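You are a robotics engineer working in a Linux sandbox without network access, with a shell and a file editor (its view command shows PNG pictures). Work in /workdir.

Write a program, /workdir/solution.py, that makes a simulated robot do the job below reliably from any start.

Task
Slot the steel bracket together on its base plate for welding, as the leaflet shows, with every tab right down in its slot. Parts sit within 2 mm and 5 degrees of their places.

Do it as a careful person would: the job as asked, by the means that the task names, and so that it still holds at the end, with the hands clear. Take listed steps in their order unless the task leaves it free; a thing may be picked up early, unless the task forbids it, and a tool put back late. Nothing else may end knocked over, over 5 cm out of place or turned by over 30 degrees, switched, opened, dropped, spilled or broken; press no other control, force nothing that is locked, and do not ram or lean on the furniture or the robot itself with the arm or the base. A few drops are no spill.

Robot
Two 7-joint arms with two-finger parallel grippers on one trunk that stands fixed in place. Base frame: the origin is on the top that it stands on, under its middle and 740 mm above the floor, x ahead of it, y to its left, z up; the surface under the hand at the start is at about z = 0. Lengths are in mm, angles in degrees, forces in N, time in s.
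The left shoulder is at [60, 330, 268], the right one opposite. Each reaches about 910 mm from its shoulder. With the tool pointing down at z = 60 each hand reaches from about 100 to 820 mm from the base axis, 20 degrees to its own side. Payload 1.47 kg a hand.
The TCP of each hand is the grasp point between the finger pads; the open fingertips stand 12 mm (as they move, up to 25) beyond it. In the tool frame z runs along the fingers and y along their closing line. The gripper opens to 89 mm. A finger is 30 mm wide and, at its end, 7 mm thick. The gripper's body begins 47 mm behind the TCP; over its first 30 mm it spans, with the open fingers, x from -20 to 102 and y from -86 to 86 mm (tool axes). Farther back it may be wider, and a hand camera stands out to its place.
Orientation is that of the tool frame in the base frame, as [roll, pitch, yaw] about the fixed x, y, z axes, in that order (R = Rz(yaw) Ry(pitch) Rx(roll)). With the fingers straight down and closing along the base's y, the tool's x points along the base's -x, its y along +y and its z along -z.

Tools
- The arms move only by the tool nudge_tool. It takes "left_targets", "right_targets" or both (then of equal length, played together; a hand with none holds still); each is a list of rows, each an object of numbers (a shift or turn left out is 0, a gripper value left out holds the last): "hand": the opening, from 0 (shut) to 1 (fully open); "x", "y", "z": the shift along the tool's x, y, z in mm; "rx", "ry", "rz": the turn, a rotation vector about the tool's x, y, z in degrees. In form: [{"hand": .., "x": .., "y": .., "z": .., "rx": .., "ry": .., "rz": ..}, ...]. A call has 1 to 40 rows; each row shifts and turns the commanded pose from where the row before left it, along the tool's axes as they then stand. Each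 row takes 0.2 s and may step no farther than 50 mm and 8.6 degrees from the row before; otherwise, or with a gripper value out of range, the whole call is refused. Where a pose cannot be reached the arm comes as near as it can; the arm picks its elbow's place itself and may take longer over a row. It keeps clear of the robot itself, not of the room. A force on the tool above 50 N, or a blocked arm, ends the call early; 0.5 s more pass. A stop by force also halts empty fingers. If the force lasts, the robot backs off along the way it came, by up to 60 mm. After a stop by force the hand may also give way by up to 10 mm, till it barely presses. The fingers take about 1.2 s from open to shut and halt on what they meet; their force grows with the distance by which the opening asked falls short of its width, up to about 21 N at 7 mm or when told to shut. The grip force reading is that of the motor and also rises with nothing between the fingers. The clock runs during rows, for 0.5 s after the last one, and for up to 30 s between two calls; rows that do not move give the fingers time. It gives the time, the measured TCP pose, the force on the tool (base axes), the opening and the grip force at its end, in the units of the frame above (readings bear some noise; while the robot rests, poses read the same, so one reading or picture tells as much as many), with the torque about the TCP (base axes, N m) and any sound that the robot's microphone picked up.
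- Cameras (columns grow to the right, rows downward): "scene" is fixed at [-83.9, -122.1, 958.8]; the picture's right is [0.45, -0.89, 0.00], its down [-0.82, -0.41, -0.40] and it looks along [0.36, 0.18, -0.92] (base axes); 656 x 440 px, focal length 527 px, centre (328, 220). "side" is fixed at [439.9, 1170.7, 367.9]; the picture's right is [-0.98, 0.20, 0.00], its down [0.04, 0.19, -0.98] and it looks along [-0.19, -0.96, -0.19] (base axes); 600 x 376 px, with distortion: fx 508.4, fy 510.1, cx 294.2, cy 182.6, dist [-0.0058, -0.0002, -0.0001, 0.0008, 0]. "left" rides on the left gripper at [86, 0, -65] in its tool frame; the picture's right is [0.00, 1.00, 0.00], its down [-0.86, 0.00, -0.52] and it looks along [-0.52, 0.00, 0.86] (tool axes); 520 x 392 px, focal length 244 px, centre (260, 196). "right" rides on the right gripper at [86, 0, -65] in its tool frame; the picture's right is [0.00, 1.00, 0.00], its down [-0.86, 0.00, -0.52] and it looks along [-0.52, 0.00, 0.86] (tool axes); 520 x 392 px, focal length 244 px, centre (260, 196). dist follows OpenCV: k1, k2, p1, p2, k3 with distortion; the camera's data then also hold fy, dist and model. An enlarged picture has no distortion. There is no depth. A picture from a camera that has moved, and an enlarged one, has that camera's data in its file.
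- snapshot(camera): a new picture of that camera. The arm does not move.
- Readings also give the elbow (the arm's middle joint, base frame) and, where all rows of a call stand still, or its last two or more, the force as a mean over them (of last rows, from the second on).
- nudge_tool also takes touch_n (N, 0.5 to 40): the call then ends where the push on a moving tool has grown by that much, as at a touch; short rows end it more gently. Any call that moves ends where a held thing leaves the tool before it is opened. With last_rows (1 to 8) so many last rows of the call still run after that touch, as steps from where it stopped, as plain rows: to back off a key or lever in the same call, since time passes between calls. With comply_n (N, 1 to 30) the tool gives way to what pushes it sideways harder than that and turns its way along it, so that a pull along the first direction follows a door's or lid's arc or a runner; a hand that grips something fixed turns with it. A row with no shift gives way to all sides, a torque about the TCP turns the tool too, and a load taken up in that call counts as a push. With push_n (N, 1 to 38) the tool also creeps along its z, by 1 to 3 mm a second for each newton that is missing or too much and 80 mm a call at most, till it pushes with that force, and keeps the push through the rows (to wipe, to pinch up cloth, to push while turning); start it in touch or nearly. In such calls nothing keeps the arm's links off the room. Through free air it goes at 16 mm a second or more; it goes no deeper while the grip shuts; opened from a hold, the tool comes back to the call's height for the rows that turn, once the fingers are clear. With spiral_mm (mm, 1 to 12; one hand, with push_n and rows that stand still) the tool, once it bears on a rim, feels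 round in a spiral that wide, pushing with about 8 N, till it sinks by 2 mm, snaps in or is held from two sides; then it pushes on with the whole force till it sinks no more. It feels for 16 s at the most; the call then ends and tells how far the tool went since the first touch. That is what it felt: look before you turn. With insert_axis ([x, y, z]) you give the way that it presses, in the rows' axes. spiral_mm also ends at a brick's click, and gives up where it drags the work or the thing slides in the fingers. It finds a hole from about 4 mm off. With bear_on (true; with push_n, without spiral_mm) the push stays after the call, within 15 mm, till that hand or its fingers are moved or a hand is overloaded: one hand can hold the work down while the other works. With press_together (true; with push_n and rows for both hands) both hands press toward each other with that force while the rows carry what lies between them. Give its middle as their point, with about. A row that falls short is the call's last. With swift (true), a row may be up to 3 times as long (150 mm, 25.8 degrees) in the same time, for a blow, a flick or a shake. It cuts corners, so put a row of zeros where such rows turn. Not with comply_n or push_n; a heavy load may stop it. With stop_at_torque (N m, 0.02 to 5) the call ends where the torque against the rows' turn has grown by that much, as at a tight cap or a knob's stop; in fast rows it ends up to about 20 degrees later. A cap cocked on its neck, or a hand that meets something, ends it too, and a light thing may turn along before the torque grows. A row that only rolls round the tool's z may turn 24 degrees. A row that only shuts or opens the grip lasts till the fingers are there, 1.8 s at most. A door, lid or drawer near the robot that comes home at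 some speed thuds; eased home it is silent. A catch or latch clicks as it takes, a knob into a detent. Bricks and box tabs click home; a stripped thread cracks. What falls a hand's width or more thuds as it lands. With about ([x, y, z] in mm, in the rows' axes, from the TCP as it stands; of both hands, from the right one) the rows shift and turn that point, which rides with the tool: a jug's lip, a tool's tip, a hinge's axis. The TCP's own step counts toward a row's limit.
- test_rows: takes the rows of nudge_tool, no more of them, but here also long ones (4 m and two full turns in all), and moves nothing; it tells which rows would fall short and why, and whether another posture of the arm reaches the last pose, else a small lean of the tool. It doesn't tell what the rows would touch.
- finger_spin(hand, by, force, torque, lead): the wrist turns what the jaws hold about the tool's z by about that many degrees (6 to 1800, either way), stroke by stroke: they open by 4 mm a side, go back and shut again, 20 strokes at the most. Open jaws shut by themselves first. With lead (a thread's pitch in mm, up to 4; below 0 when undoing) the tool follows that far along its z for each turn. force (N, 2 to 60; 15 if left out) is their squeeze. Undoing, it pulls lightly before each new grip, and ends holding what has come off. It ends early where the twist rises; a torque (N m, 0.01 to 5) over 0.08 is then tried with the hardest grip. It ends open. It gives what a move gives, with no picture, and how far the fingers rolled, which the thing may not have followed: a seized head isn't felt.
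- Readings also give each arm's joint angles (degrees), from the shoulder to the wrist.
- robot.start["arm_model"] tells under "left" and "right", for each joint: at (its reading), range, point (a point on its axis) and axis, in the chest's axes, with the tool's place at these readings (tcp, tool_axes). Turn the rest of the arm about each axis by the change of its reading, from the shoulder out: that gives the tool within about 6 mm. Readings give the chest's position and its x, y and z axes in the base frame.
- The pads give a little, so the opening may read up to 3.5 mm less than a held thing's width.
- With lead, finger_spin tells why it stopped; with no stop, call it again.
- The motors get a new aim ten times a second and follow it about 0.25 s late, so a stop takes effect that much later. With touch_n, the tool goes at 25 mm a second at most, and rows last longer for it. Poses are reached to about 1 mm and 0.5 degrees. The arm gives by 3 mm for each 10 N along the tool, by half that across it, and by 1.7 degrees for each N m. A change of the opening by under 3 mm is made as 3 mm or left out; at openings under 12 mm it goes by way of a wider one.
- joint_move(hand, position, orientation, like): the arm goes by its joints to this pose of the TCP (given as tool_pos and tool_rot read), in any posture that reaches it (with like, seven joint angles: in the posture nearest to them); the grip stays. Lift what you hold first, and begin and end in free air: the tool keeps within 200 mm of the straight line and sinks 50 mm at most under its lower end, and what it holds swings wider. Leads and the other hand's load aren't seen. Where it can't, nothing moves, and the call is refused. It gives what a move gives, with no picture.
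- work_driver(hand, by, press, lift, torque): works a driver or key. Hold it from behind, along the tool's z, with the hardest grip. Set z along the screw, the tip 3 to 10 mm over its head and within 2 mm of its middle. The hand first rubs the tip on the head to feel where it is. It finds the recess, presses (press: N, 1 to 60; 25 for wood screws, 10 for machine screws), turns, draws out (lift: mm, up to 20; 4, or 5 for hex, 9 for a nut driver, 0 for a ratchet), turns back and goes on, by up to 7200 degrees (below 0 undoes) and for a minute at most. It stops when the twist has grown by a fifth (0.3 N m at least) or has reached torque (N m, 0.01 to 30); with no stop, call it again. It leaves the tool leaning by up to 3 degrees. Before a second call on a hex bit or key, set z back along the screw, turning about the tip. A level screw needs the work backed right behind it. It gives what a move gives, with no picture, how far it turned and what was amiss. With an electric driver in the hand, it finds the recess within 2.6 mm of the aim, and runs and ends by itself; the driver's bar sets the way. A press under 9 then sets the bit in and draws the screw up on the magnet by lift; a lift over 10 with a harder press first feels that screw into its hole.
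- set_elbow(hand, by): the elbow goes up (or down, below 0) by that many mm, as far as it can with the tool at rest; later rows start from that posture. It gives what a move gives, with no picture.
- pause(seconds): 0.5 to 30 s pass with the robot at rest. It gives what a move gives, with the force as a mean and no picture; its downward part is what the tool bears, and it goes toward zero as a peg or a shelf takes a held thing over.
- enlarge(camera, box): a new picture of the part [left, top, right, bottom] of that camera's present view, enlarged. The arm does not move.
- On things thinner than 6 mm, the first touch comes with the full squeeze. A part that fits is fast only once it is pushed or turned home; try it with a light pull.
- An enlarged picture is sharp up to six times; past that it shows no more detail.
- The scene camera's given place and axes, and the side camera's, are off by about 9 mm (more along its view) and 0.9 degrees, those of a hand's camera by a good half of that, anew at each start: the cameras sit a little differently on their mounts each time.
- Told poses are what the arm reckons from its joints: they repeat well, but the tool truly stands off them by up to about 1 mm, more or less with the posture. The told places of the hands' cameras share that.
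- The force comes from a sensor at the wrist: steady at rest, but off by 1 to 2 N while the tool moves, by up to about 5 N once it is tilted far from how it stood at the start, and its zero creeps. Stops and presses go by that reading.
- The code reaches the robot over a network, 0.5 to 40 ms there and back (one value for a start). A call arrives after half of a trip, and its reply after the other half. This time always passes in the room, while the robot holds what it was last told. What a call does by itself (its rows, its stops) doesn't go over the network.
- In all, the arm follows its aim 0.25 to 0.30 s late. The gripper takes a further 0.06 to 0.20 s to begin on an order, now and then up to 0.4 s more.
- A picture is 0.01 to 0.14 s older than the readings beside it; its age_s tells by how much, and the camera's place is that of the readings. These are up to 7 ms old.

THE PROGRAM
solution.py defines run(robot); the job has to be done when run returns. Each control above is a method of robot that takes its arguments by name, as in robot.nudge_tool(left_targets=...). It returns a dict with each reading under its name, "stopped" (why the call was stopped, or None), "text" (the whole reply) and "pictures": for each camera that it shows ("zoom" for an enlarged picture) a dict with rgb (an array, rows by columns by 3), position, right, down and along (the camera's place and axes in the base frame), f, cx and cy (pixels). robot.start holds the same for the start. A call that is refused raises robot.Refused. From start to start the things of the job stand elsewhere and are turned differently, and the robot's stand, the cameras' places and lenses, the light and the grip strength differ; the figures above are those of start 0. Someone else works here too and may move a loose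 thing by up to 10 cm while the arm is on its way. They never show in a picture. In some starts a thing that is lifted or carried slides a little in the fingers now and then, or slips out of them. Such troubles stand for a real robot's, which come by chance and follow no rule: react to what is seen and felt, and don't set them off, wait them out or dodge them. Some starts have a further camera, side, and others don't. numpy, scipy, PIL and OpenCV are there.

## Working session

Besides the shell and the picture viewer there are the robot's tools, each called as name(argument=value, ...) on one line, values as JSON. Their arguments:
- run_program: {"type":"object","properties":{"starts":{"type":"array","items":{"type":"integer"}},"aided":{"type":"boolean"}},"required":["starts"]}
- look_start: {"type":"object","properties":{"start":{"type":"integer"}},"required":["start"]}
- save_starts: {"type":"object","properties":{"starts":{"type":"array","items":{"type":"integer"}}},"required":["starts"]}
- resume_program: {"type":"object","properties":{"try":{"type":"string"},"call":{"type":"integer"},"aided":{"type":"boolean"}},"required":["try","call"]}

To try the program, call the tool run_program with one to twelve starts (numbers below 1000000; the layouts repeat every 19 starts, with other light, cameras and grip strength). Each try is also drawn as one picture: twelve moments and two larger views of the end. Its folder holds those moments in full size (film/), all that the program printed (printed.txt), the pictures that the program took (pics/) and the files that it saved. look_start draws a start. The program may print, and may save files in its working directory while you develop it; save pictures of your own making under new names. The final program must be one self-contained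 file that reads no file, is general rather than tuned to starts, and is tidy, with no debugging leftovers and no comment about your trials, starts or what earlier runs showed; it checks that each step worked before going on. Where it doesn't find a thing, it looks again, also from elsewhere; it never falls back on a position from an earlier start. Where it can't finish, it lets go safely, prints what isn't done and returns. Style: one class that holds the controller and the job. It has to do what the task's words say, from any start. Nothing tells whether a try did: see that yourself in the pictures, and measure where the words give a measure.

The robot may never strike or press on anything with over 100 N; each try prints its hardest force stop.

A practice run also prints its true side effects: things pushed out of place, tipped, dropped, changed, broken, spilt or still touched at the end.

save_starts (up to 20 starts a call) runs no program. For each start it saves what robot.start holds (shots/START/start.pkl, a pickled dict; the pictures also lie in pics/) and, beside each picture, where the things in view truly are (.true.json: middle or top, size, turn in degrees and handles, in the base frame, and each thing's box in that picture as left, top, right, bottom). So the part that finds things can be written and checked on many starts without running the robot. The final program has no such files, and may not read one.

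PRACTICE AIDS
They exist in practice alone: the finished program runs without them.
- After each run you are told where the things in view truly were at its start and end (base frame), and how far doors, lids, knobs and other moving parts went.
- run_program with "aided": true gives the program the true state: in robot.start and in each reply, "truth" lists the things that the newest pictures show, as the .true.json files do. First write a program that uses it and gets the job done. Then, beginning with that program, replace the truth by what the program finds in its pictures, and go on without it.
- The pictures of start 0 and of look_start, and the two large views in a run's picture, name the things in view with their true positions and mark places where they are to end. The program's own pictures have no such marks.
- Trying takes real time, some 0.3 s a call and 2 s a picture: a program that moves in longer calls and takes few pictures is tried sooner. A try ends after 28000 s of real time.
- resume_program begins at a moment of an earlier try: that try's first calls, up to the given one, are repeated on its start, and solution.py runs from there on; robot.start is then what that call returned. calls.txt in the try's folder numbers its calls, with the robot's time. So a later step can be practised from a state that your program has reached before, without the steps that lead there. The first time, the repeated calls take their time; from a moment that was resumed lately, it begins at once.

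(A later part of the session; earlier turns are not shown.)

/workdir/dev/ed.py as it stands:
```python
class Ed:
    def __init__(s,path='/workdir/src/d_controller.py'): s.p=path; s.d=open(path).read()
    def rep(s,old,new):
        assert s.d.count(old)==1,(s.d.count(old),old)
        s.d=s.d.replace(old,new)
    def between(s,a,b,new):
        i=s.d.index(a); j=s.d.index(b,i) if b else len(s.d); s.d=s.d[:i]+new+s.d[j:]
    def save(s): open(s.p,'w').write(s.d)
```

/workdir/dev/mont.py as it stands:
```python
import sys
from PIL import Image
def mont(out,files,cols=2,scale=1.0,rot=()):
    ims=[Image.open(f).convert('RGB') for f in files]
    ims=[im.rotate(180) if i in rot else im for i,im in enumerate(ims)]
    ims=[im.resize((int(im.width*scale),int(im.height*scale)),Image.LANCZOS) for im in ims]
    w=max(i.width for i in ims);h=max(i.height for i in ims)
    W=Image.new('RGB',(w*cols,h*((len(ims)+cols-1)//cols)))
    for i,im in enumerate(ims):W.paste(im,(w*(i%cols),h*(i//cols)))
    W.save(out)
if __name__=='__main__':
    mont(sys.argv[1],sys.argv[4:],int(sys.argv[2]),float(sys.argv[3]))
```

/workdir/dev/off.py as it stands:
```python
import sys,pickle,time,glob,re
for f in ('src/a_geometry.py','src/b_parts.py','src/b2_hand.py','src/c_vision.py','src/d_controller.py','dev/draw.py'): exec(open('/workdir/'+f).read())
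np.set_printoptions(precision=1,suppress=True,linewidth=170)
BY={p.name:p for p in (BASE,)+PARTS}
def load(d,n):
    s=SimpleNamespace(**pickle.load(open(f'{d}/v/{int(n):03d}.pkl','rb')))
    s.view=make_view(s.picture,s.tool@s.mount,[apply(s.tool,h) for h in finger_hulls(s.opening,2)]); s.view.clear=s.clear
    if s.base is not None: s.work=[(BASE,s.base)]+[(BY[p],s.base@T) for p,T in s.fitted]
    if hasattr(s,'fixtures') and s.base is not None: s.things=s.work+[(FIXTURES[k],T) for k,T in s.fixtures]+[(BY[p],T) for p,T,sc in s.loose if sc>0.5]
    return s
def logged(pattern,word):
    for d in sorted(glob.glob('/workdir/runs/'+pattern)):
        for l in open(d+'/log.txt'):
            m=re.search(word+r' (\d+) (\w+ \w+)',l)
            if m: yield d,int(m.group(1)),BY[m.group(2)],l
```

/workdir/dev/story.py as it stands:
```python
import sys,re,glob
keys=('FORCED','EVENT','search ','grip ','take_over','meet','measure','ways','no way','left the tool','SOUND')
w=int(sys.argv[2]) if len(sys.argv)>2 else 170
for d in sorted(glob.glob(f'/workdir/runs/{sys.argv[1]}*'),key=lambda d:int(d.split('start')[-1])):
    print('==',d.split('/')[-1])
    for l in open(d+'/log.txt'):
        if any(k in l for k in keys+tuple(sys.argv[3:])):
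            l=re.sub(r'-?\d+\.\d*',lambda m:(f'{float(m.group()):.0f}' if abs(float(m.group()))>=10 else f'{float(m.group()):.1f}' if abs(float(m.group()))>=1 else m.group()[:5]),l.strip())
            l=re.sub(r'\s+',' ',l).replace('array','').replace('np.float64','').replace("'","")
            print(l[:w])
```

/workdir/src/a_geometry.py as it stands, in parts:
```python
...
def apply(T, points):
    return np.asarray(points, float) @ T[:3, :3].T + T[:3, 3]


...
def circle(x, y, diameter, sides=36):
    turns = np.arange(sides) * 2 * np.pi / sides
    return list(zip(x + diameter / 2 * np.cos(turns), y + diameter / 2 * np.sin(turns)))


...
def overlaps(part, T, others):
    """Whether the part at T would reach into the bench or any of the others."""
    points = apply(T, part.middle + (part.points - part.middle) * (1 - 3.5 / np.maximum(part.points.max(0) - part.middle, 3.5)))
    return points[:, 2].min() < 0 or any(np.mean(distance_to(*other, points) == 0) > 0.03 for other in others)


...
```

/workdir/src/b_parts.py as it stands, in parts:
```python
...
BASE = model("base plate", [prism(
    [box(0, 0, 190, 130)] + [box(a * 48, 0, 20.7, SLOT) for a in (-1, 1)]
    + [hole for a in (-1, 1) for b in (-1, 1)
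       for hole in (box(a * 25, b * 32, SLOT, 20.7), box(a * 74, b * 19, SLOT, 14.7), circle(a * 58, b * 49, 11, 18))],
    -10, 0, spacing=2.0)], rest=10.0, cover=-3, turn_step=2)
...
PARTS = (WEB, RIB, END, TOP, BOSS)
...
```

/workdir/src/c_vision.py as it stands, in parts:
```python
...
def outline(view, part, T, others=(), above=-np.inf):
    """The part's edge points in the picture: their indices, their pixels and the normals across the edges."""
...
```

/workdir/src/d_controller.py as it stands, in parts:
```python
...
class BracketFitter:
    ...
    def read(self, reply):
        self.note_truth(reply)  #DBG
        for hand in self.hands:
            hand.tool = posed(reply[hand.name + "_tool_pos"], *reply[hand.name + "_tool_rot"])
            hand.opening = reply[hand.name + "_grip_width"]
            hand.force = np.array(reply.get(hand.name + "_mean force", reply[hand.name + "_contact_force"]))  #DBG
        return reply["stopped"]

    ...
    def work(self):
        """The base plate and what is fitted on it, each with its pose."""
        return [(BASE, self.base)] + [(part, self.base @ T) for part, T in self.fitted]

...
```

```bash
cd /workdir && sed -i "s/'meet',/' meet [',/; s/'ways',//" dev/story.py && export OMP_NUM_THREADS=1 OPENBLAS_NUM_THREADS=1 && python3 dev/s2.py '016_start1' 44 | head -20; python3 dev/mont.py /tmp/m.png 3 0.5 runs/016_start1/v/04[4-8].jpg
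```

```text
truth {((216.0, 87.0, 48.0), 72.0, 1)} site [215.9  87.2  15. ]
0.68 True 0.4 [216.1  86.7  48. ] [-0. -0.  1.] [216.4  86.5  48.2] [-0. -0.  1.]
0.38 True 5.0 [220.4  85.2  49.4] [0.  0.1 1. ] [222.2  86.   51.3] [0.1 0.1 1. ]
0.03 False 77.6 [258.1 152.1  48.4] [ 0.  -0.1  1. ] [256.7 152.7  49.6] [ 0.  -0.1  1. ]
0.02 False 74.1 [248.7 153.4  43.6] [-0.   0.1  1. ] [249.6 154.5  44.6] [-0.   0.1  1. ]
0.18 False 40.1 [227.3 125.1  53.2] [-0.3 -0.1 -0.9] [227.3 125.1  54.7] [-0.4 -0.1 -0.9]
0.03 False 78.9 [261.5 151.4  48.9] [0.  0.1 1. ] [261.9 151.2  51.2] [-0.   0.1  1. ]
0.11 False 55.3 [249.9 117.5  79.2] [0.  1.  0.1] [250.1 118.8  80. ] [0.1 1.  0.1]
0.09 False 112.0 [242.1 190.3  13.7] [ 0.  -1.   0.3] [242.1 190.5  14.5] [ 0.  -1.   0.3]
0.12 True 52.2 [253.4 117.3  68.3] [-0.2 -0.9 -0.2] [253.4 116.3  67.7] [-0.3 -0.9 -0.2]
0.09 False 52.7 [250.8 115.1  76. ] [-0.1  1.   0. ] [252.  115.5  74.9] [0. 1. 0.]
0.09 False 110.8 [178.6 -11.7  14.5] [ 0.1 -1.   0. ] [177.8 -12.7  14.3] [ 0.1 -1.  -0. ]
0.11 False 53.2 [252.1 116.   74.3] [-0.2 -1.   0. ] [252.5 115.8  72.1] [-0.2 -1.   0. ]
```

View /tmp/m.png

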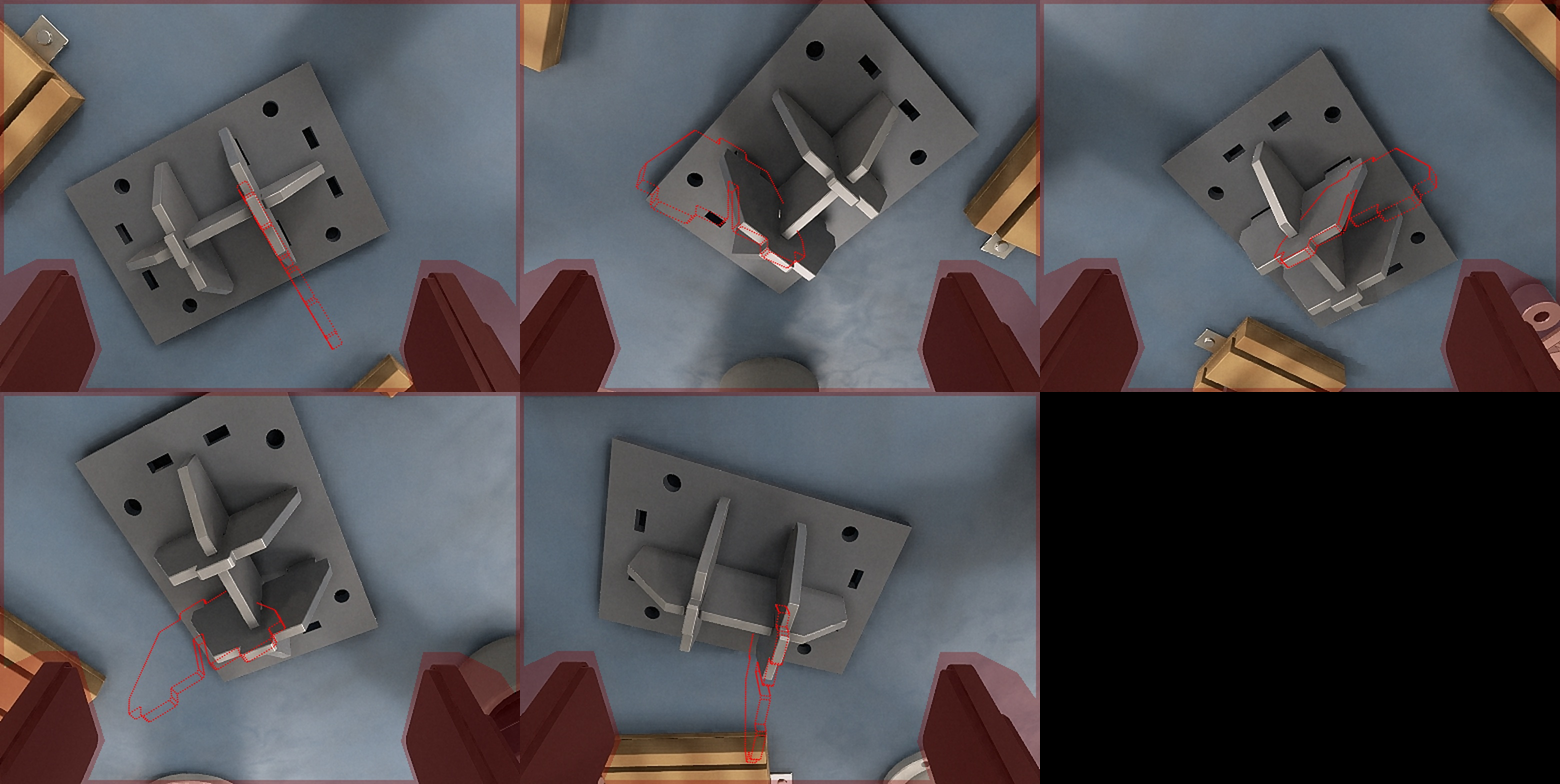

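```bash
cd /workdir && python3 - <<'EOF'
import sys; sys.path.insert(0,'dev')
from ed import Ed
e=Ed('src/a_geometry.py')
e.rep("    points = apply(T, part.middle + (part.points - part.middle) * (1 - 3.5 / np.maximum(part.points.max(0) - part.middle, 3.5)))\n","    points = apply(T, (part.points - 2.8 * sum(part.faces))[part.sharp])\n")
e.save()
EOF
cat > dev/story.py <<'EOF'
import sys,re,glob
# compact story: only the episodes round a mishap
keys=('FORCED','EVENT','search ','grip ','take_over',' meet [','measure','no way','no grip','SOUND')
w=int(sys.argv[2]) if len(sys.argv)>2 else 150
for d in sorted(glob.glob(f'/workdir/runs/{sys.argv[1]}'),key=lambda d:int(d.split('start')[-1])):
    print('==',d.split('/')[-1]); ep=[]; last=None
    def flush():
        global ep
        if len(ep)>2 or (ep and 'measure' not in ep[-1]):
            for l in ep[:int(sys.argv[3]) if len(sys.argv)>3 else 14]: print(l[:w])
        ep=[]
    for l in open(d+'/log.txt'):
        if ' short ' not in l and any(k in l for k in keys+tuple(sys.argv[4:])):
            l=re.sub(r'-?\d+\.\d*',lambda m:(f'{float(m.group()):.0f}' if abs(float(m.group()))>=3 else f'{float(m.group()):.1f}' if abs(float(m.group()))>=1 or m.group()[0]=='-' else m.group()[:4]),l.strip())
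            l=re.sub(r'\s+',' ',l).replace('array','').replace('np.float64','').replace("'","")
            if 'no way' in l and last and 'no way' in last: continue
            last=l; ep.append(l)
            if 'measure' in l: flush()
    flush()
EOF
python3 dev/story.py '016_start[023]' 150 16
```

```text
== 016_start0
79 grip left [ 259 215 73 180 0. -180] tips [ 0. 0. 34] 6 24 True cost 0.33 beyond 0
94 FORCED long web [ 259 214 149 180 -0.1 -180]
94 EVENT (long web, [261, 215, 40], 0.0, 0) (cross rib, [260, 265, 44], 0.0, 0) (end plate, [260, 315, 29], 0.0, 0)
108 search 15 3 long web 0.68 [261 215 14 -0.1 0.09 0.26] [259 215 15 ] (0, ([ 0.01, -0.3 , -0.0]), 0.3, 0)
108 grip left [ 261 215 73 -180 -0.1 -180] tips [ 0. 0. 34] 6 24 True cost 0.33 beyond 0
168 measure [24, 25] long web 0.70 [-0.1 0.28 -0.5 0.22 -0.0 -0.1] (0, ([0.11, 0.93, 0.21]), -0.1, 0)
265 grip left [ 283 265 68 180 0. -180] tips [23 -0.0 29] 6 24 True cost 0.33 beyond 0
282 FORCED cross rib [228 50 158 180 0. 173 ]
282 EVENT (long web, [199, 28, 35], 83, 0) (cross rib, [215, 139, 10], -28, 82) (cross rib, [196, 4, 39], -7, 0)
302 search 42 3 cross rib 0.83 [228 165 6 -82 3 152] [203 53 15 ] (1, ([-1.1, 0.6 , 0.33]), 0.2, 82)
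302 grip left [ 250 127 28 -172 -12 150] tips [-34 1.8 26] 68 76 False cost 9 beyond 0
333 meet [ 239 21 159 -44 8 -170] giver [ 275 21 194 -135 -2.2 -180] taker [ 218 -21 194 -136 -8 10] tips [23 -0.0 29]
343 take_over 47 cross rib 0.23 [-3 5 0.41 -1.9 1.8 9] (14, ([-9, 7, 8]), -28, 44)
392 search 50 3 cross rib 0.81 [227 166 6 -82 3 152] [228 165 15 ] (0, ([-0.7, 0.03, 0.27]), 0.4, 82)
392 no grip 0
418 search 53 3 cross rib 0.81 [227 166 6 -82 4 152] [227 166 15 ] (0, ([-0.7, -0.1, 0.24]), 0.5, 82)
418 no grip 0
445 search 56 3 cross rib 0.81 [227 166 7 -82 3 152] [227 166 15 ] (0, ([-0.5, -0.0, 0.77]), 0.5, 82)
445 grip left [ 250 128 29 -172 -11 150] tips [-34 1.8 26] 68 76 False cost 9 beyond 0
478 meet [ 239 21 159 -44 8 -170] giver [ 273 20 194 -135 -2.2 180] taker [ 218 -21 194 -136 -8 10] tips [23 -0.0 29]
488 take_over 61 cross rib 0.18 [-2.2 7 0.54 -0.8 0.56 11] (16, ([-12, 7, 8]), -36, 43)
536 search 64 3 cross rib 0.80 [230 166 6 -82 4 150 ] [227 166 15 ] (0, ([-0.2, 0.04, 0.23]), 0.0, 82)
717 grip left [ 282 315 52 -180 0. -179] tips [23 -0.0 13] 6 24 True cost 0.55 beyond 0
735 SOUND heard thud
735 FORCED end plate [ 233 99 143 -180 -0.2 173 ]
735 EVENT (long web, [199, 29, 35], 83, 0) (cross rib, [202, 53, 39], -7, 0) (cross rib, [196, 4, 39], -7, 0)
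749 search 93 3 end plate 0.20 [ 243 91 17 -103 -4 -94] [209 101 15 ] (137, ([-122, -63, -9]), -85, 180)
765 search 93 5 end plate 0.15 [222 164 4 -90 -1.2 93] [209 101 15 ] (170, ([-169, 10, -20]), -78, 180)
827 search 106 3 end plate 0.55 [378 153 37 180 0.89 171] [469 198 15 ] (0, ([ 0.62, -0.0, -0.0]), 0.2, 180)
827 grip left [378 153 32 180 0.89 171] tips [ 0. -0.0 29] 6 24 False cost 4 beyond 0
860 meet [239 13 183 119 61 32] giver [ 238 9 181 -119 -61 -147] taker [225 -25 212 -61 61 32] tips [-40 -0.0 4]
872 take_over 111 end plate 0.65 [ 0.92 -0.4 0.51 -0.2 0.31 -0.4] (0, ([-0.8, -0.2, 0.2 ]), 1.0, 104)
896 no way left [248 291 268 180 28 90 ]
918 measure [115] end plate 0.63 [ 0.17 0. 0.15 -0.1 0.05 -0.2] (0, ([ 0.33, -0.5, -0.1]), -0.4, 0)
922 grip right [ 300 -247 26 180 0. 174] tips [ 0. 0. -8] 56 68 True cost 0.27 beyond 0
940 FORCED top plate [ 258 -133 117 180 0.2 136]
940 EVENT (end plate, [190, -44, 24], -7, 0) (top plate, [280, -188, 26], -34, 12)
954 search 119 3 top plate 0.73 [ 280 -187 22 10 7 -34] [ 258 -133 15 ] (0, ([ 0.12, 0.01, -0.0]), -0.2, 12)
954 grip right [ 280 -192 44 170 -7 146] tips [0. 0. 0.5] 56 68 True cost 1.6 beyond 0
983 no way left [337 165 268 180 28 45 ]
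997 measure [126] top plate 0.72 [ 0.32 -0.1 -0.4 0.27 0.18 0.08] (0, ([-0.2, -0.2, -0.3]), -0.1, 0)
1002 grip right [ 87 -219 37 180 15 60] tips [-2.7 -5 6 ] 32 44 True cost 3 beyond 14
1027 no way left [247 218 268 180 28 75 ]
1043 measure [132] round boss 0.86 [ 1.1 -0.7 -0.1 -0.3 0.41 0. ] (0, ([ 0.57, 0.1 , -0.8]), -34, 0)
== 016_start2
81 grip left [ 310 265 73 180 0. -180] tips [ 0. 0. 34] 6 24 True cost 0.33 beyond 0
100 SOUND heard thud
100 FORCED long web [285 93 164 180 0.1 -90]
100 EVENT (long web, [289, 118, 44], 80, 0)
117 search 15 3 long web 0.61 [289 118 19 0.07 -0.1 80] [285 93 15 ] (0, ([-0.3, 0.18, 0.63]), -0.1, 0)
117 grip left [ 289 118 78 180 0.07 -100] tips [ 0. 0. 34] 6 24 True cost 0.55 beyond 0
227 search 24 3 long web 0.67 [286 119 19 -0.0 -0.0 -99] [288 118 15 ] (0, ([-0.3, 0.25, 0.29]), -0.0, 0)
227 grip left [286 119 77 180 -0.0 -99] tips [ 0. 0. 34] 6 24 True cost 0.57 beyond 0
315 search 33 3 long web 0.66 [286 119 19 -0.1 -0.1 -99] [286 119 15 ] (0, ([-0.3, 0.06, 0.45]), 0.3, 0)
315 grip left [286 119 77 180 -0.1 -99] tips [ 0. 0. 34] 6 24 True cost 0.57 beyond 0
372 SOUND heard thud
372 play left 19 {touch_n: 15} [285 95 164 180 0.4 -91] [0.37 0.39 0.42] 0.00 stopped in row 19 (left hand): the held thing left the tool; the command
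374 EVENT (long web, [251, 95, 13], 89, 90)
388 search 41 3 long web 0.80 [276 95 13 90 0.03 -90] [284 95 15 ] (0, ([-0.2, 0.21, 0.05]), 0.6, 90)
388 grip left [ 246 95 31 -180 0.03 -90] tips [-0.0 -2.5 30 ] 60 72 False cost 6 beyond 0
419 SOUND heard thud
419 play left 23 {} [242 39 194 150 -1.3 -31] [ 0.5 -0.1 0.8] 22 stopped in row 15 (left hand): the held thing left the tool; the commanded pose is no
421 EVENT (long web, [252, 51, 13], 122, 90) (cross rib, [310, -65, 44], 0.0, 0) (round boss, [121, 74, 15], 91, 0)
437 search 46 3 long web 0.82 [273 65 13 90 0.14 -58] [239 34 15 ] (0, ([-0.5, 0.31, -0.1]), -0.3, 90)
437 grip left [ 248 49 31 -180 0.14 -58] tips [-0.0 -2.5 30 ] 60 72 False cost 6 beyond 0
462 play left 13 {} [ 248 49 119 -180 -0.2 -58] [ 0.27 -0.1 0.57] 9 stopped in row 13 (left hand): the held thing left the tool; the commanded pose is
464 EVENT (long web, [327, 48, 13], 33, 90) (cross rib, [310, -65, 44], 0.0, 0) (round boss, [121, 74, 15], 91, 0)
478 search 51 3 long web 0.84 [341 27 13 -90 -0.3 33] [252 51 15 ] (0, ([-0.1, 0.22, -0.1]), 0.2, 90)
478 grip left [ 325 52 31 180 0.31 -147] tips [ 0. 2.5 30 ] 60 72 False cost 5 beyond 0
511 meet [ 241 18 162 -45 2.1 -180] giver [239 10 196 135 -1.8 -0.2] taker [ 279 -21 203 135 2.1 -180] tips [-40 0. 31]
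517 take_over 56 long web 0.75 [ 0.11 -0.0 -0.3 -0.6 -0.1 0.34] (0, ([-0.1, 0.15, -0.7]), 0.1, 45)
576 measure [62, 63] long web 0.68 [ 0.56 -0.4 -0.4 -0.4 0.04 0.02] (0, ([ 0.64, -0.1, 0.48]), 0.6, 0)
812 grip left [ 332 365 52 -180 0. -179] tips [23 -0.0 13] 6 24 True cost 0.55 beyond 0
830 FORCED end plate [ 320 268 143 -180 0. 180]
830 EVENT (end plate, [346, 264, 26], -2.0, 90)
844 search 102 3 end plate 0.78 [346 278 26 -90 0.01 179] [297 268 15 ] (0, ([-0.2, 0.43, -0.2]), 0.5, 90)
844 grip left [346 275 46 180 -15 89] tips [ 0. -1.1 -2.3] 64 76 False cost 9 beyond 0
889 meet [ 233 6 169 -39 -10 -143] giver [ 228 19 184 -168 36 135] taker [ 276 0.8 202 142 1.9 -152] tips [-31 0. 24]
895 take_over 107 end plate 0.78 [ 0.12 0.36 0.18 -0.0 -0.2 0.73] (1, ([-0.2, -0.9, -0.8]), -0.2, 40)
944 measure [113, 114] end plate 0.73 [-0.4 0.21 -0.1 0.39 0. -0.2] (1, ([ 0.6 , -0.8, 0.24]), 0.6, 0)
958 grip right [ 357 -197 26 180 0. 179] tips [ 0. 0. -8] 56 68 True cost 0.32 beyond 0
978 FORCED top plate [ 284 95 120 -180 -0.1 90 ]
978 EVENT (long web, [284, 95, 35], 90, 0) (cross rib, [284, 120, 39], -1.0, 0) (end plate, [285, 169, 24], -1.0, 0) (cross rib, [284, 70, 39], 0.0, 0
999 search 118 3 top plate 0.66 [324 6 28 -0.1 -38 129] [284 94 15 ] (1, ([ 0.31, 0.23, -1.0]), -0.0, 38)
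1013 grip right [329 0.1 43 180 -23 129] tips [-2.1 -0.0 -4] 56 68 True cost 2.6 beyond 0
1098 search 125 3 top plate 0.73 [325 6 28 -0.1 -38 129] [325 5 15 ] (0, ([ 0.28, 0.46, -0.7]), 0.0, 38)
1112 grip right [330 -0.2 39 180 -38 129] tips [ 0. 0. -8] 56 68 True cost 2.6 beyond 0
1202 search 134 3 top plate 0.74 [325 7 28 0.03 -38 129] [326 6 15 ] (0, ([-0.3, 0.33, -0.4]), -0.2, 38)
1214 grip right [ 330 0.72 39 -180 -38 129] tips [ 0. 0. -8] 56 68 True cost 2.6 beyond 0
1231 play right 15 {} [332 -0.5 74 180 -38 129 ] [ 0.2 -0.3 0.4] 40 stopped in row 5 (right hand): the held thing left the tool; the commanded pose is
1233 EVENT (long web, [284, 95, 35], 90, 0) (cross rib, [284, 120, 39], -1.0, 0) (cross rib, [284, 70, 39], 0.0, 0) (end plate, [283, 21, 24], 0.0, 1)
1253 search 139 3 top plate 0.73 [325 8 28 -0.1 38 -51] [328 4 15 ] (0, ([-0.2, 0.41, -0.6]), 0.4, 38)
1266 grip right [ 331 1.8 39 -180 -38 129] tips [ 0. 0. -8] 56 68 True cost 2.6 beyond 0
1283 play right 15 {} [ 330 0.7 95 -180 -38 129] [ 0. -0.4 0.4] 41 stopped in row 8 (right hand): the held thing left the tool; the commanded pose is 
1284 EVENT (long web, [284, 95, 35], 90, 0) (cross rib, [284, 120, 39], -1.0, 0) (cross rib, [284, 70, 39], 0.0, 0) (end plate, [283, 21, 24], 0.0, 0)
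1310 search 144 3 top plate 0.77 [348 22 10 -17 1.9 -85] [326 5 15 ] (1, ([-0.3, 0.94, -0.1]), 0.3, 18)
1310 grip left [353 50 34 163 1.9 -85] tips [-28 -0.0 2.5] 56 68 True cost 4 beyond 0
1365 measure [153, 154] top plate 0.76 [-0.6 -0.7 0.04 -0.8 0.13 -0.1 ] (0, ([0.49, 0.21, 0.04]), 0.5, 0)
1379 grip left [121 74 35 180 0. -75] tips [-0.0 -0.0 3] 32 44 True cost 0.84 beyond 0
1401 SOUND heard thud
1401 FORCED round boss [ 251 90 133 -180 0.1 -135]
1401 EVENT (long web, [284, 94, 35], 89, 0) (cross rib, [284, 120, 39], -1.0, 0) (end plate, [285, 169, 24], -1.0, 0) (cross rib, [284, 70, 39], 0.0, 
1416 search 158 3 round boss 0.83 [187 87 7 0.41 0.08 1.1] [251 90 15 ] (1, ([ 0.29, 0.73, -1.1]), -52, 0)
1416 grip left [ 187 87 34 180 0.13 -149] tips [0. 0. 3] 32 44 True cost 0.99 beyond 0
1471 measure [167, 168] round boss 0.87 [-1.1 0.68 0.45 0.22 -0.1 -0.0] (0, ([-0.3, -0.2, -0.2]), 39, 0)
== 016_start3
81 grip left [ 310 265 73 180 0. -180] tips [ 0. 0. 34] 6 24 True cost 0.33 beyond 0
102 SOUND heard thud
102 FORCED long web [ 310 111 163 -180 0.5 -56]
102 EVENT (long web, [312, 119, 44], 119, 0)
124 search 15 3 long web 0.64 [312 119 19 0.14 0.05 -61] [310 112 15 ] (0, ([-0.2 , 0.13, 0.53]), 0.3, 0)
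124 grip left [ 312 119 77 -180 0.05 -61] tips [ 0. 0. 34] 6 24 True cost 0.99 beyond 0
184 measure [24, 25] long web 0.76 [-0.3 -0.2 -0.6 -0.1 0.05 0.17] (0, ([0.05, 0.4 , 0.23]), -0.2, 0)
364 grip left [ 332 365 52 -180 0. -179] tips [23 -0.0 13] 6 24 True cost 0.55 beyond 0
380 FORCED end plate [ 333 365 113 -180 -0.1 -180]
380 EVENT (end plate, [308, 365, 29], 0.0, 0)
399 search 55 3 end plate 0.64 [308 364 15 -0.4 0.19 -0.1] [309 365 15 ] (0, ([-0.4, -0.6, -0.1]), -0.1, 0)
399 grip left [ 331 364 53 -180 -0.2 180] tips [23 -0.0 13] 6 24 True cost 0.53 beyond 0
457 measure [64, 65] end plate 0.73 [-0.0 0.27 -0.0 0.16 0.2 -0.5] (0, ([ 0.01, 0.02, -0.2]), 0.1, 0)
471 grip right [ 333 -115 52 180 0. 180] tips [23 -0.0 13] 6 24 True cost 0.55 beyond 0
487 FORCED end plate [ 333 -115 144 180 0.1 180]
487 EVENT (end plate, [311, -125, 26], 77, 90) (top plate, [359, -201, 16], -1.0, 0)
508 search 69 3 end plate 0.78 [ 324 -128 26 -90 0.31 77] [ 309 -115 15 ] (0, ([-0.5, -0.1, -0.2]), -0.4, 90)
508 grip right [ 305 -149 47 180 -15 77] tips [-19 1.0 14] 44 56 False cost 7 beyond 0
541 meet [240 -10 170 -44 8 10 ] giver [ 219 -19 199 -135 -2.1 0.1] taker [ 262 21 194 -136 -8 -170 ] tips [23 -0.0 13]
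548 take_over 74 end plate 0.79 [-0.2 0.63 -0.3 -0.2 0.59 0.79] (0, ([-0.0, 0.34, 0.86]), 0.4, 45)
603 measure [80, 81] end plate 0.78 [ 0.09 -0.3 0.02 -0.1 -0.2 -0.3] (0, ([ 0.37, 0.54, -0.1]), 0.4, 0)
677 grip right [ 159 -215 37 180 15 105] tips [ 1.4 -5 6 ] 32 44 True cost 2.8 beyond 23
698 FORCED round boss [ 159 -215 96 180 15 105]
698 EVENT (round boss, [125, -228, 16], 114, 90)
702 play right 11 {} [ 162 -222 175 -180 -6 108] [ 0.3 0.1 -0.3] 89 stopped in row 7 (right hand): the arm was blocked (arm near the robots body); the
710 search 94 3 round boss 0.60 [ 131 -225 16 -89 -12 113] [ 159 -216 15 ] (0, ([-0.2, -0.1, -0.2]), -0.9, 90)
710 grip right [ 130 -225 34 177 16 22] tips [-1.3 5 8] 32 44 False cost 6 beyond 2
791 search 100 3 round boss 0.56 [ 132 -229 16 -88 71 115] [ 131 -225 15 ] (0, ([ 0.42, -0.4, -0.4 ]), 1.1, 90)
791 grip right [ 131 -230 34 -176 16 25] tips [5 1.3 8] 32 44 False cost 6 beyond 2
836 meet [ 244 -5 177 43 -51 -106] giver [ 240 -15 190 -145 42 -45] taker [230 24 197 128 -8 -5] tips [-0.0 -6 16 ]
846 take_over 105 round boss 0.53 [-0.3 0. 0.14 -0.2 0.27 0.06] (0, ([-0.3, -0.4, -0.2]), 7, 63)
901 measure [111, 112] round boss 0.83 [ 0.17 -0.1 0. -0.4 0. -0.0] (1, ([ 0.86, 0.23, -0.8]), 8, 0)
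```

```bash
cd /workdir && cat > dev/lg.py <<'EOF'
import sys,re
d,a,b=sys.argv[1],int(sys.argv[2]),int(sys.argv[3]); w=int(sys.argv[4]) if len(sys.argv)>4 else 170
for l in open(f'/workdir/runs/{d}/log.txt'):
    if a<=int(l.split()[0])<=b and (' short ' not in l or len(sys.argv)>5):
        l=re.sub(r'-?\d+\.\d*',lambda m:(f'{float(m.group()):.0f}' if abs(float(m.group()))>=10 else f'{float(m.group()):.1f}' if abs(float(m.group()))>=1 or m.group()[0]=='-' else m.group()[:4]),l.strip())
        l=re.sub(r'\s+',' ',l).replace('array','').replace('np.float64','').replace("'","").replace(' None','').replace('{} ','')
        print(l[:w])
EOF
python3 dev/lg.py 016_start2 117 215 190 | head -40; echo; python3 dev/lg.py 016_start2 1013 1085 190 | head -40
```

```text
117 play left 14 [335 68 190 180 -1.0 -27] [-0.1 -0.3 -0.0] 89
117 search 15 3 long web 0.61 [289 118 19 0.07 -0.1 80] [285 93 15 ] (0, ([-0.3, 0.18, 0.63]), -0.1, 0)
117 ways 774
117 grip left [ 289 118 78 180 0.07 -100] tips [ 0. 0. 34] 6 24 True cost 0.55 beyond 0
129 play left 14 [ 289 118 125 -180 -0.1 -100] [ 0.12 -0.1 -0.1] 89
131 play left 4 [ 289 118 125 -180 -0.1 -100] [-0.2 0.14 0.26] 24
131 confirm 18 long web 0.73 [289 118 19 0.24 -0.2 80 ] (0, ([0. , 0.25, 0.34]), 0.0, 0)
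133 play left 3 [ 289 118 125 180 0.4 -100] [-0.2 -0.0 0.44] 24
136 play left 13 {touch_n: 6} [289 118 76 180 0.1 -100] [-0.0 -0.6 0.25] 24
136 confirm 19 long web 0.75 [288 118 18 0.56 -0.1 80] (0, ([-0.5, 0.29, -0.2]), 0.1, 0)
138 play left 4 [ 289 118 77 -180 0. -100] [ 0. -0.5 0.69] 6.0
141 play left 13 [290 118 165 180 0.1 -100] [-0.1 0.42 -3.2] 6.0
143 play left 6 [284 93 163 180 -0.2 -91] [-0.0 -0.1 -3.5] 6.0
152 play right 40 [ 335 -94 268 -180 28 -75 ] [ 0.11 -0.2 0.49] 89
152 base 20 0.87 [284 95 10 -0.1 0.01 89] (0, ([ 0.24, -0.3, 0.03]), 0.5, 0)
152 base 21 0.87 [283 94 9.3 -0.1 0.05 90] (1, ([-0.6, -1.3, -0.7]), 0.5, 0)
152 sight 20 long web held 0.65 [ 0.3 -0.0 0.39 -0.1 -0.5 0.15] (0, ([0.37, 0.39, 0.51]), 0.5, 0) 2 [0.66, 0.65]
158 play left 23 {touch_n: 5} [284 94 81 180 0.2 -91] [-0.3 -0.6 -3.4] 6.0
158 base 22 0.26 [284 95 10.0 -0.1 0.01 90] (0, ([-0.2, -0.3, -0.0]), 0.5, 0)
166 play right 40 [ 301 -450 301 -180 0.3 -180] [-0.4 -0.5 0.35] 89
171 play left 19 {touch_n: 15} [284 94 163 180 0.3 -91] [-0.2 -0.3 -3.4 ] 6.0
173 play left 6 [288 117 156 180 0.3 -100] [ 0.17 -0.1 -3.1] 6.0
176 play left 14 {touch_n: 5} [ 289 118 96 180 0.4 -100] [ 0.11 0.16 -3.4] 6.0
179 play left 16 {touch_n: 5} [ 289 118 84 180 0.2 -100] [ 0. -0.3 -2.4] 6.0 stopped in row 12 (left hand): the force on the tool changed by as much as was asked; the commanded pose now lies
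179 ease 7.5
181 play left 5 {push_n: 7, insert_axis: [0.00, -0.0, 0.99]} [ 290 117 83 180 0.2 -100] [-0.5 0.2 3.0] 6.0
181 ease 7.0
197 play left 5 {push_n: 10, insert_axis: [0.00, -0.0, 0.99], spiral_mm: 3} [287 118 82 180 0.4 -99] [-0.2 0.13 4.6] 6.0
197 ease 5.9
200 play left 4 [286 118 82 180 0.4 -99] [-0.2 -0.1 -0.2] 16
204 play left 10 {touch_n: 6} [ 287 118 147 179 0.4 -100] [-0.3 0.25 -0.1] 16
209 play left 18 [ 299 95 244 180 -25 -180] [-0.5 0.19 0.21] 89
209 search_base 23 0.67 [284 95 9.7 -0.2 0.24 90 ]
213 play left 10 [ 299 128 198 -180 -23 -136] [-0.1 0.13 0.28] 89

1013 play left 24 [ 302 450 299 -180 -0.3 -180 ] [ 0.07 -0.1 -0.0] 89
1013 grip right [329 0.1 43 180 -23 129] tips [-2.1 -0.0 -4.0] 56 68 True cost 2.6 beyond 0
1017 play right 17 [350 -28 126 180 -24 129] [ 0.14 -0.2 0.45] 89
1019 play right 4 [350 -28 125 180 -24 129] [-0.0 -0.4 0.72] 69
1019 confirm 121 top plate 0.76 [324 5.5 28 -0.1 -38 129] (1, ([ 0.87, -0.4, -1.1]), 0.2, 38)
1020 play right 3 [ 351 -27 125 -180 -23 129 ] [-0.0 -0.5 0.48] 69
1025 play right 21 {touch_n: 6} [ 329 -0.8 44 -180 -23 129] [ 0.23 -0.5 0.5 ] 69
1025 confirm 122 top plate 0.74 [325 5.4 27 -0.1 -38 129] (1, ([ 1.2, -0.6, -1.4]), 0.1, 38)
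1027 play right 4 [ 329 -0.3 44 -180 -23 129 ] [ 0.08 -0.8 0.61] 56
1031 play right 15 [ 329 -0.7 142 -180 -23 129 ] [-0.1 -0.6 -2.1] 56
1035 play right 14 [285 100 123 180 15 90 ] [-0.3 -0.4 -2.5] 56
1044 play left 44 [236 291 267 180 27 98] [ 0.2 -0.1 0.4] 89
1045 play left 44 [234 288 267 180 28 105] [ 0.16 -0.6 0.01] 89
1045 base 123 0.00 [285 94 11 0.06 0.17 90] (1, ([ 0.83, -0.8, 0.78]), 0.7, 0)
1054 play left 44 [ 299 445 299 -180 0.8 -173] [ 0.6 -0.6 -0.2] 89
1055 play left 44 [300 449 300 180 0.1 180 ] [ 0.28 -0.2 -0.0] 89
1056 play right 3 {touch_n: 15} [285 100 123 180 15 90 ] [-0.1 -0.5 -2.5] 56
1060 play right 14 [ 328 -0.8 124 -180 -23 129] [-0.2 -0.4 -2.3] 56
1063 play right 15 {touch_n: 5} [330 0.1 64 180 -23 129 ] [-0.1 -0.3 -2.3] 56
1067 play right 16 {touch_n: 5} [330 -0.4 44 180 -23 129] [-0.1 -0.6 0.73] 56
1067 ease 0.71
1069 play right 4 [330 -0.2 44 180 -23 129] [ 0.11 -0.4 0.74] 67
1074 play right 14 {touch_n: 6} [338 -10 150 180 -23 129] [ 0.02 -0.4 0.44] 67
1077 play right 11 [ 299 94 244 180 -25 -180] [-0.3 -0.6 0.68] 89
1077 search_base 124 0.57 [284 94 10 0.04 0.2 90]
1083 play right 20 [ 299 -450 300 180 -0.5 -180] [-0.0 -0.7 0.33] 89
```

```bash
cd /workdir && cat > /tmp/v.py <<'EOF'
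exec(open('/workdir/dev/off.py').read())
ims=[]
for d,n in [a.split(':') for a in sys.argv[1:]]:
    s=load('/workdir/runs/'+d,n); v=s.view
    im=np.clip(v.rgb*(0.7+0.3*v.clear[...,None])+np.array([40,0,0])*(1-v.clear[...,None]),0,255).astype(np.uint8)
    im=cv2.resize(im,None,fx=1.5,fy=1.5,interpolation=cv2.INTER_CUBIC)
    others=s.work[1:]
    if s.hold is not None:
        part=[p for p in PARTS if sum(p.name==q for q,_ in s.fitted)<len(p.seats)][0]; others=others+[(part,s.tool@s.hold)]
    for u,w in outline(v,BASE,s.base,others,BASE.cover)[1]: cv2.circle(im,(int(u*1.5),int(w*1.5)),1,(0,255,0),-1)
    ims.append(im)
cv2.imwrite('/tmp/m.png',np.hstack(ims)[:,:,::-1])
EOF
python3 /tmp/v.py 016_start2:22 016_start2:123
```

```text
(no output)
```

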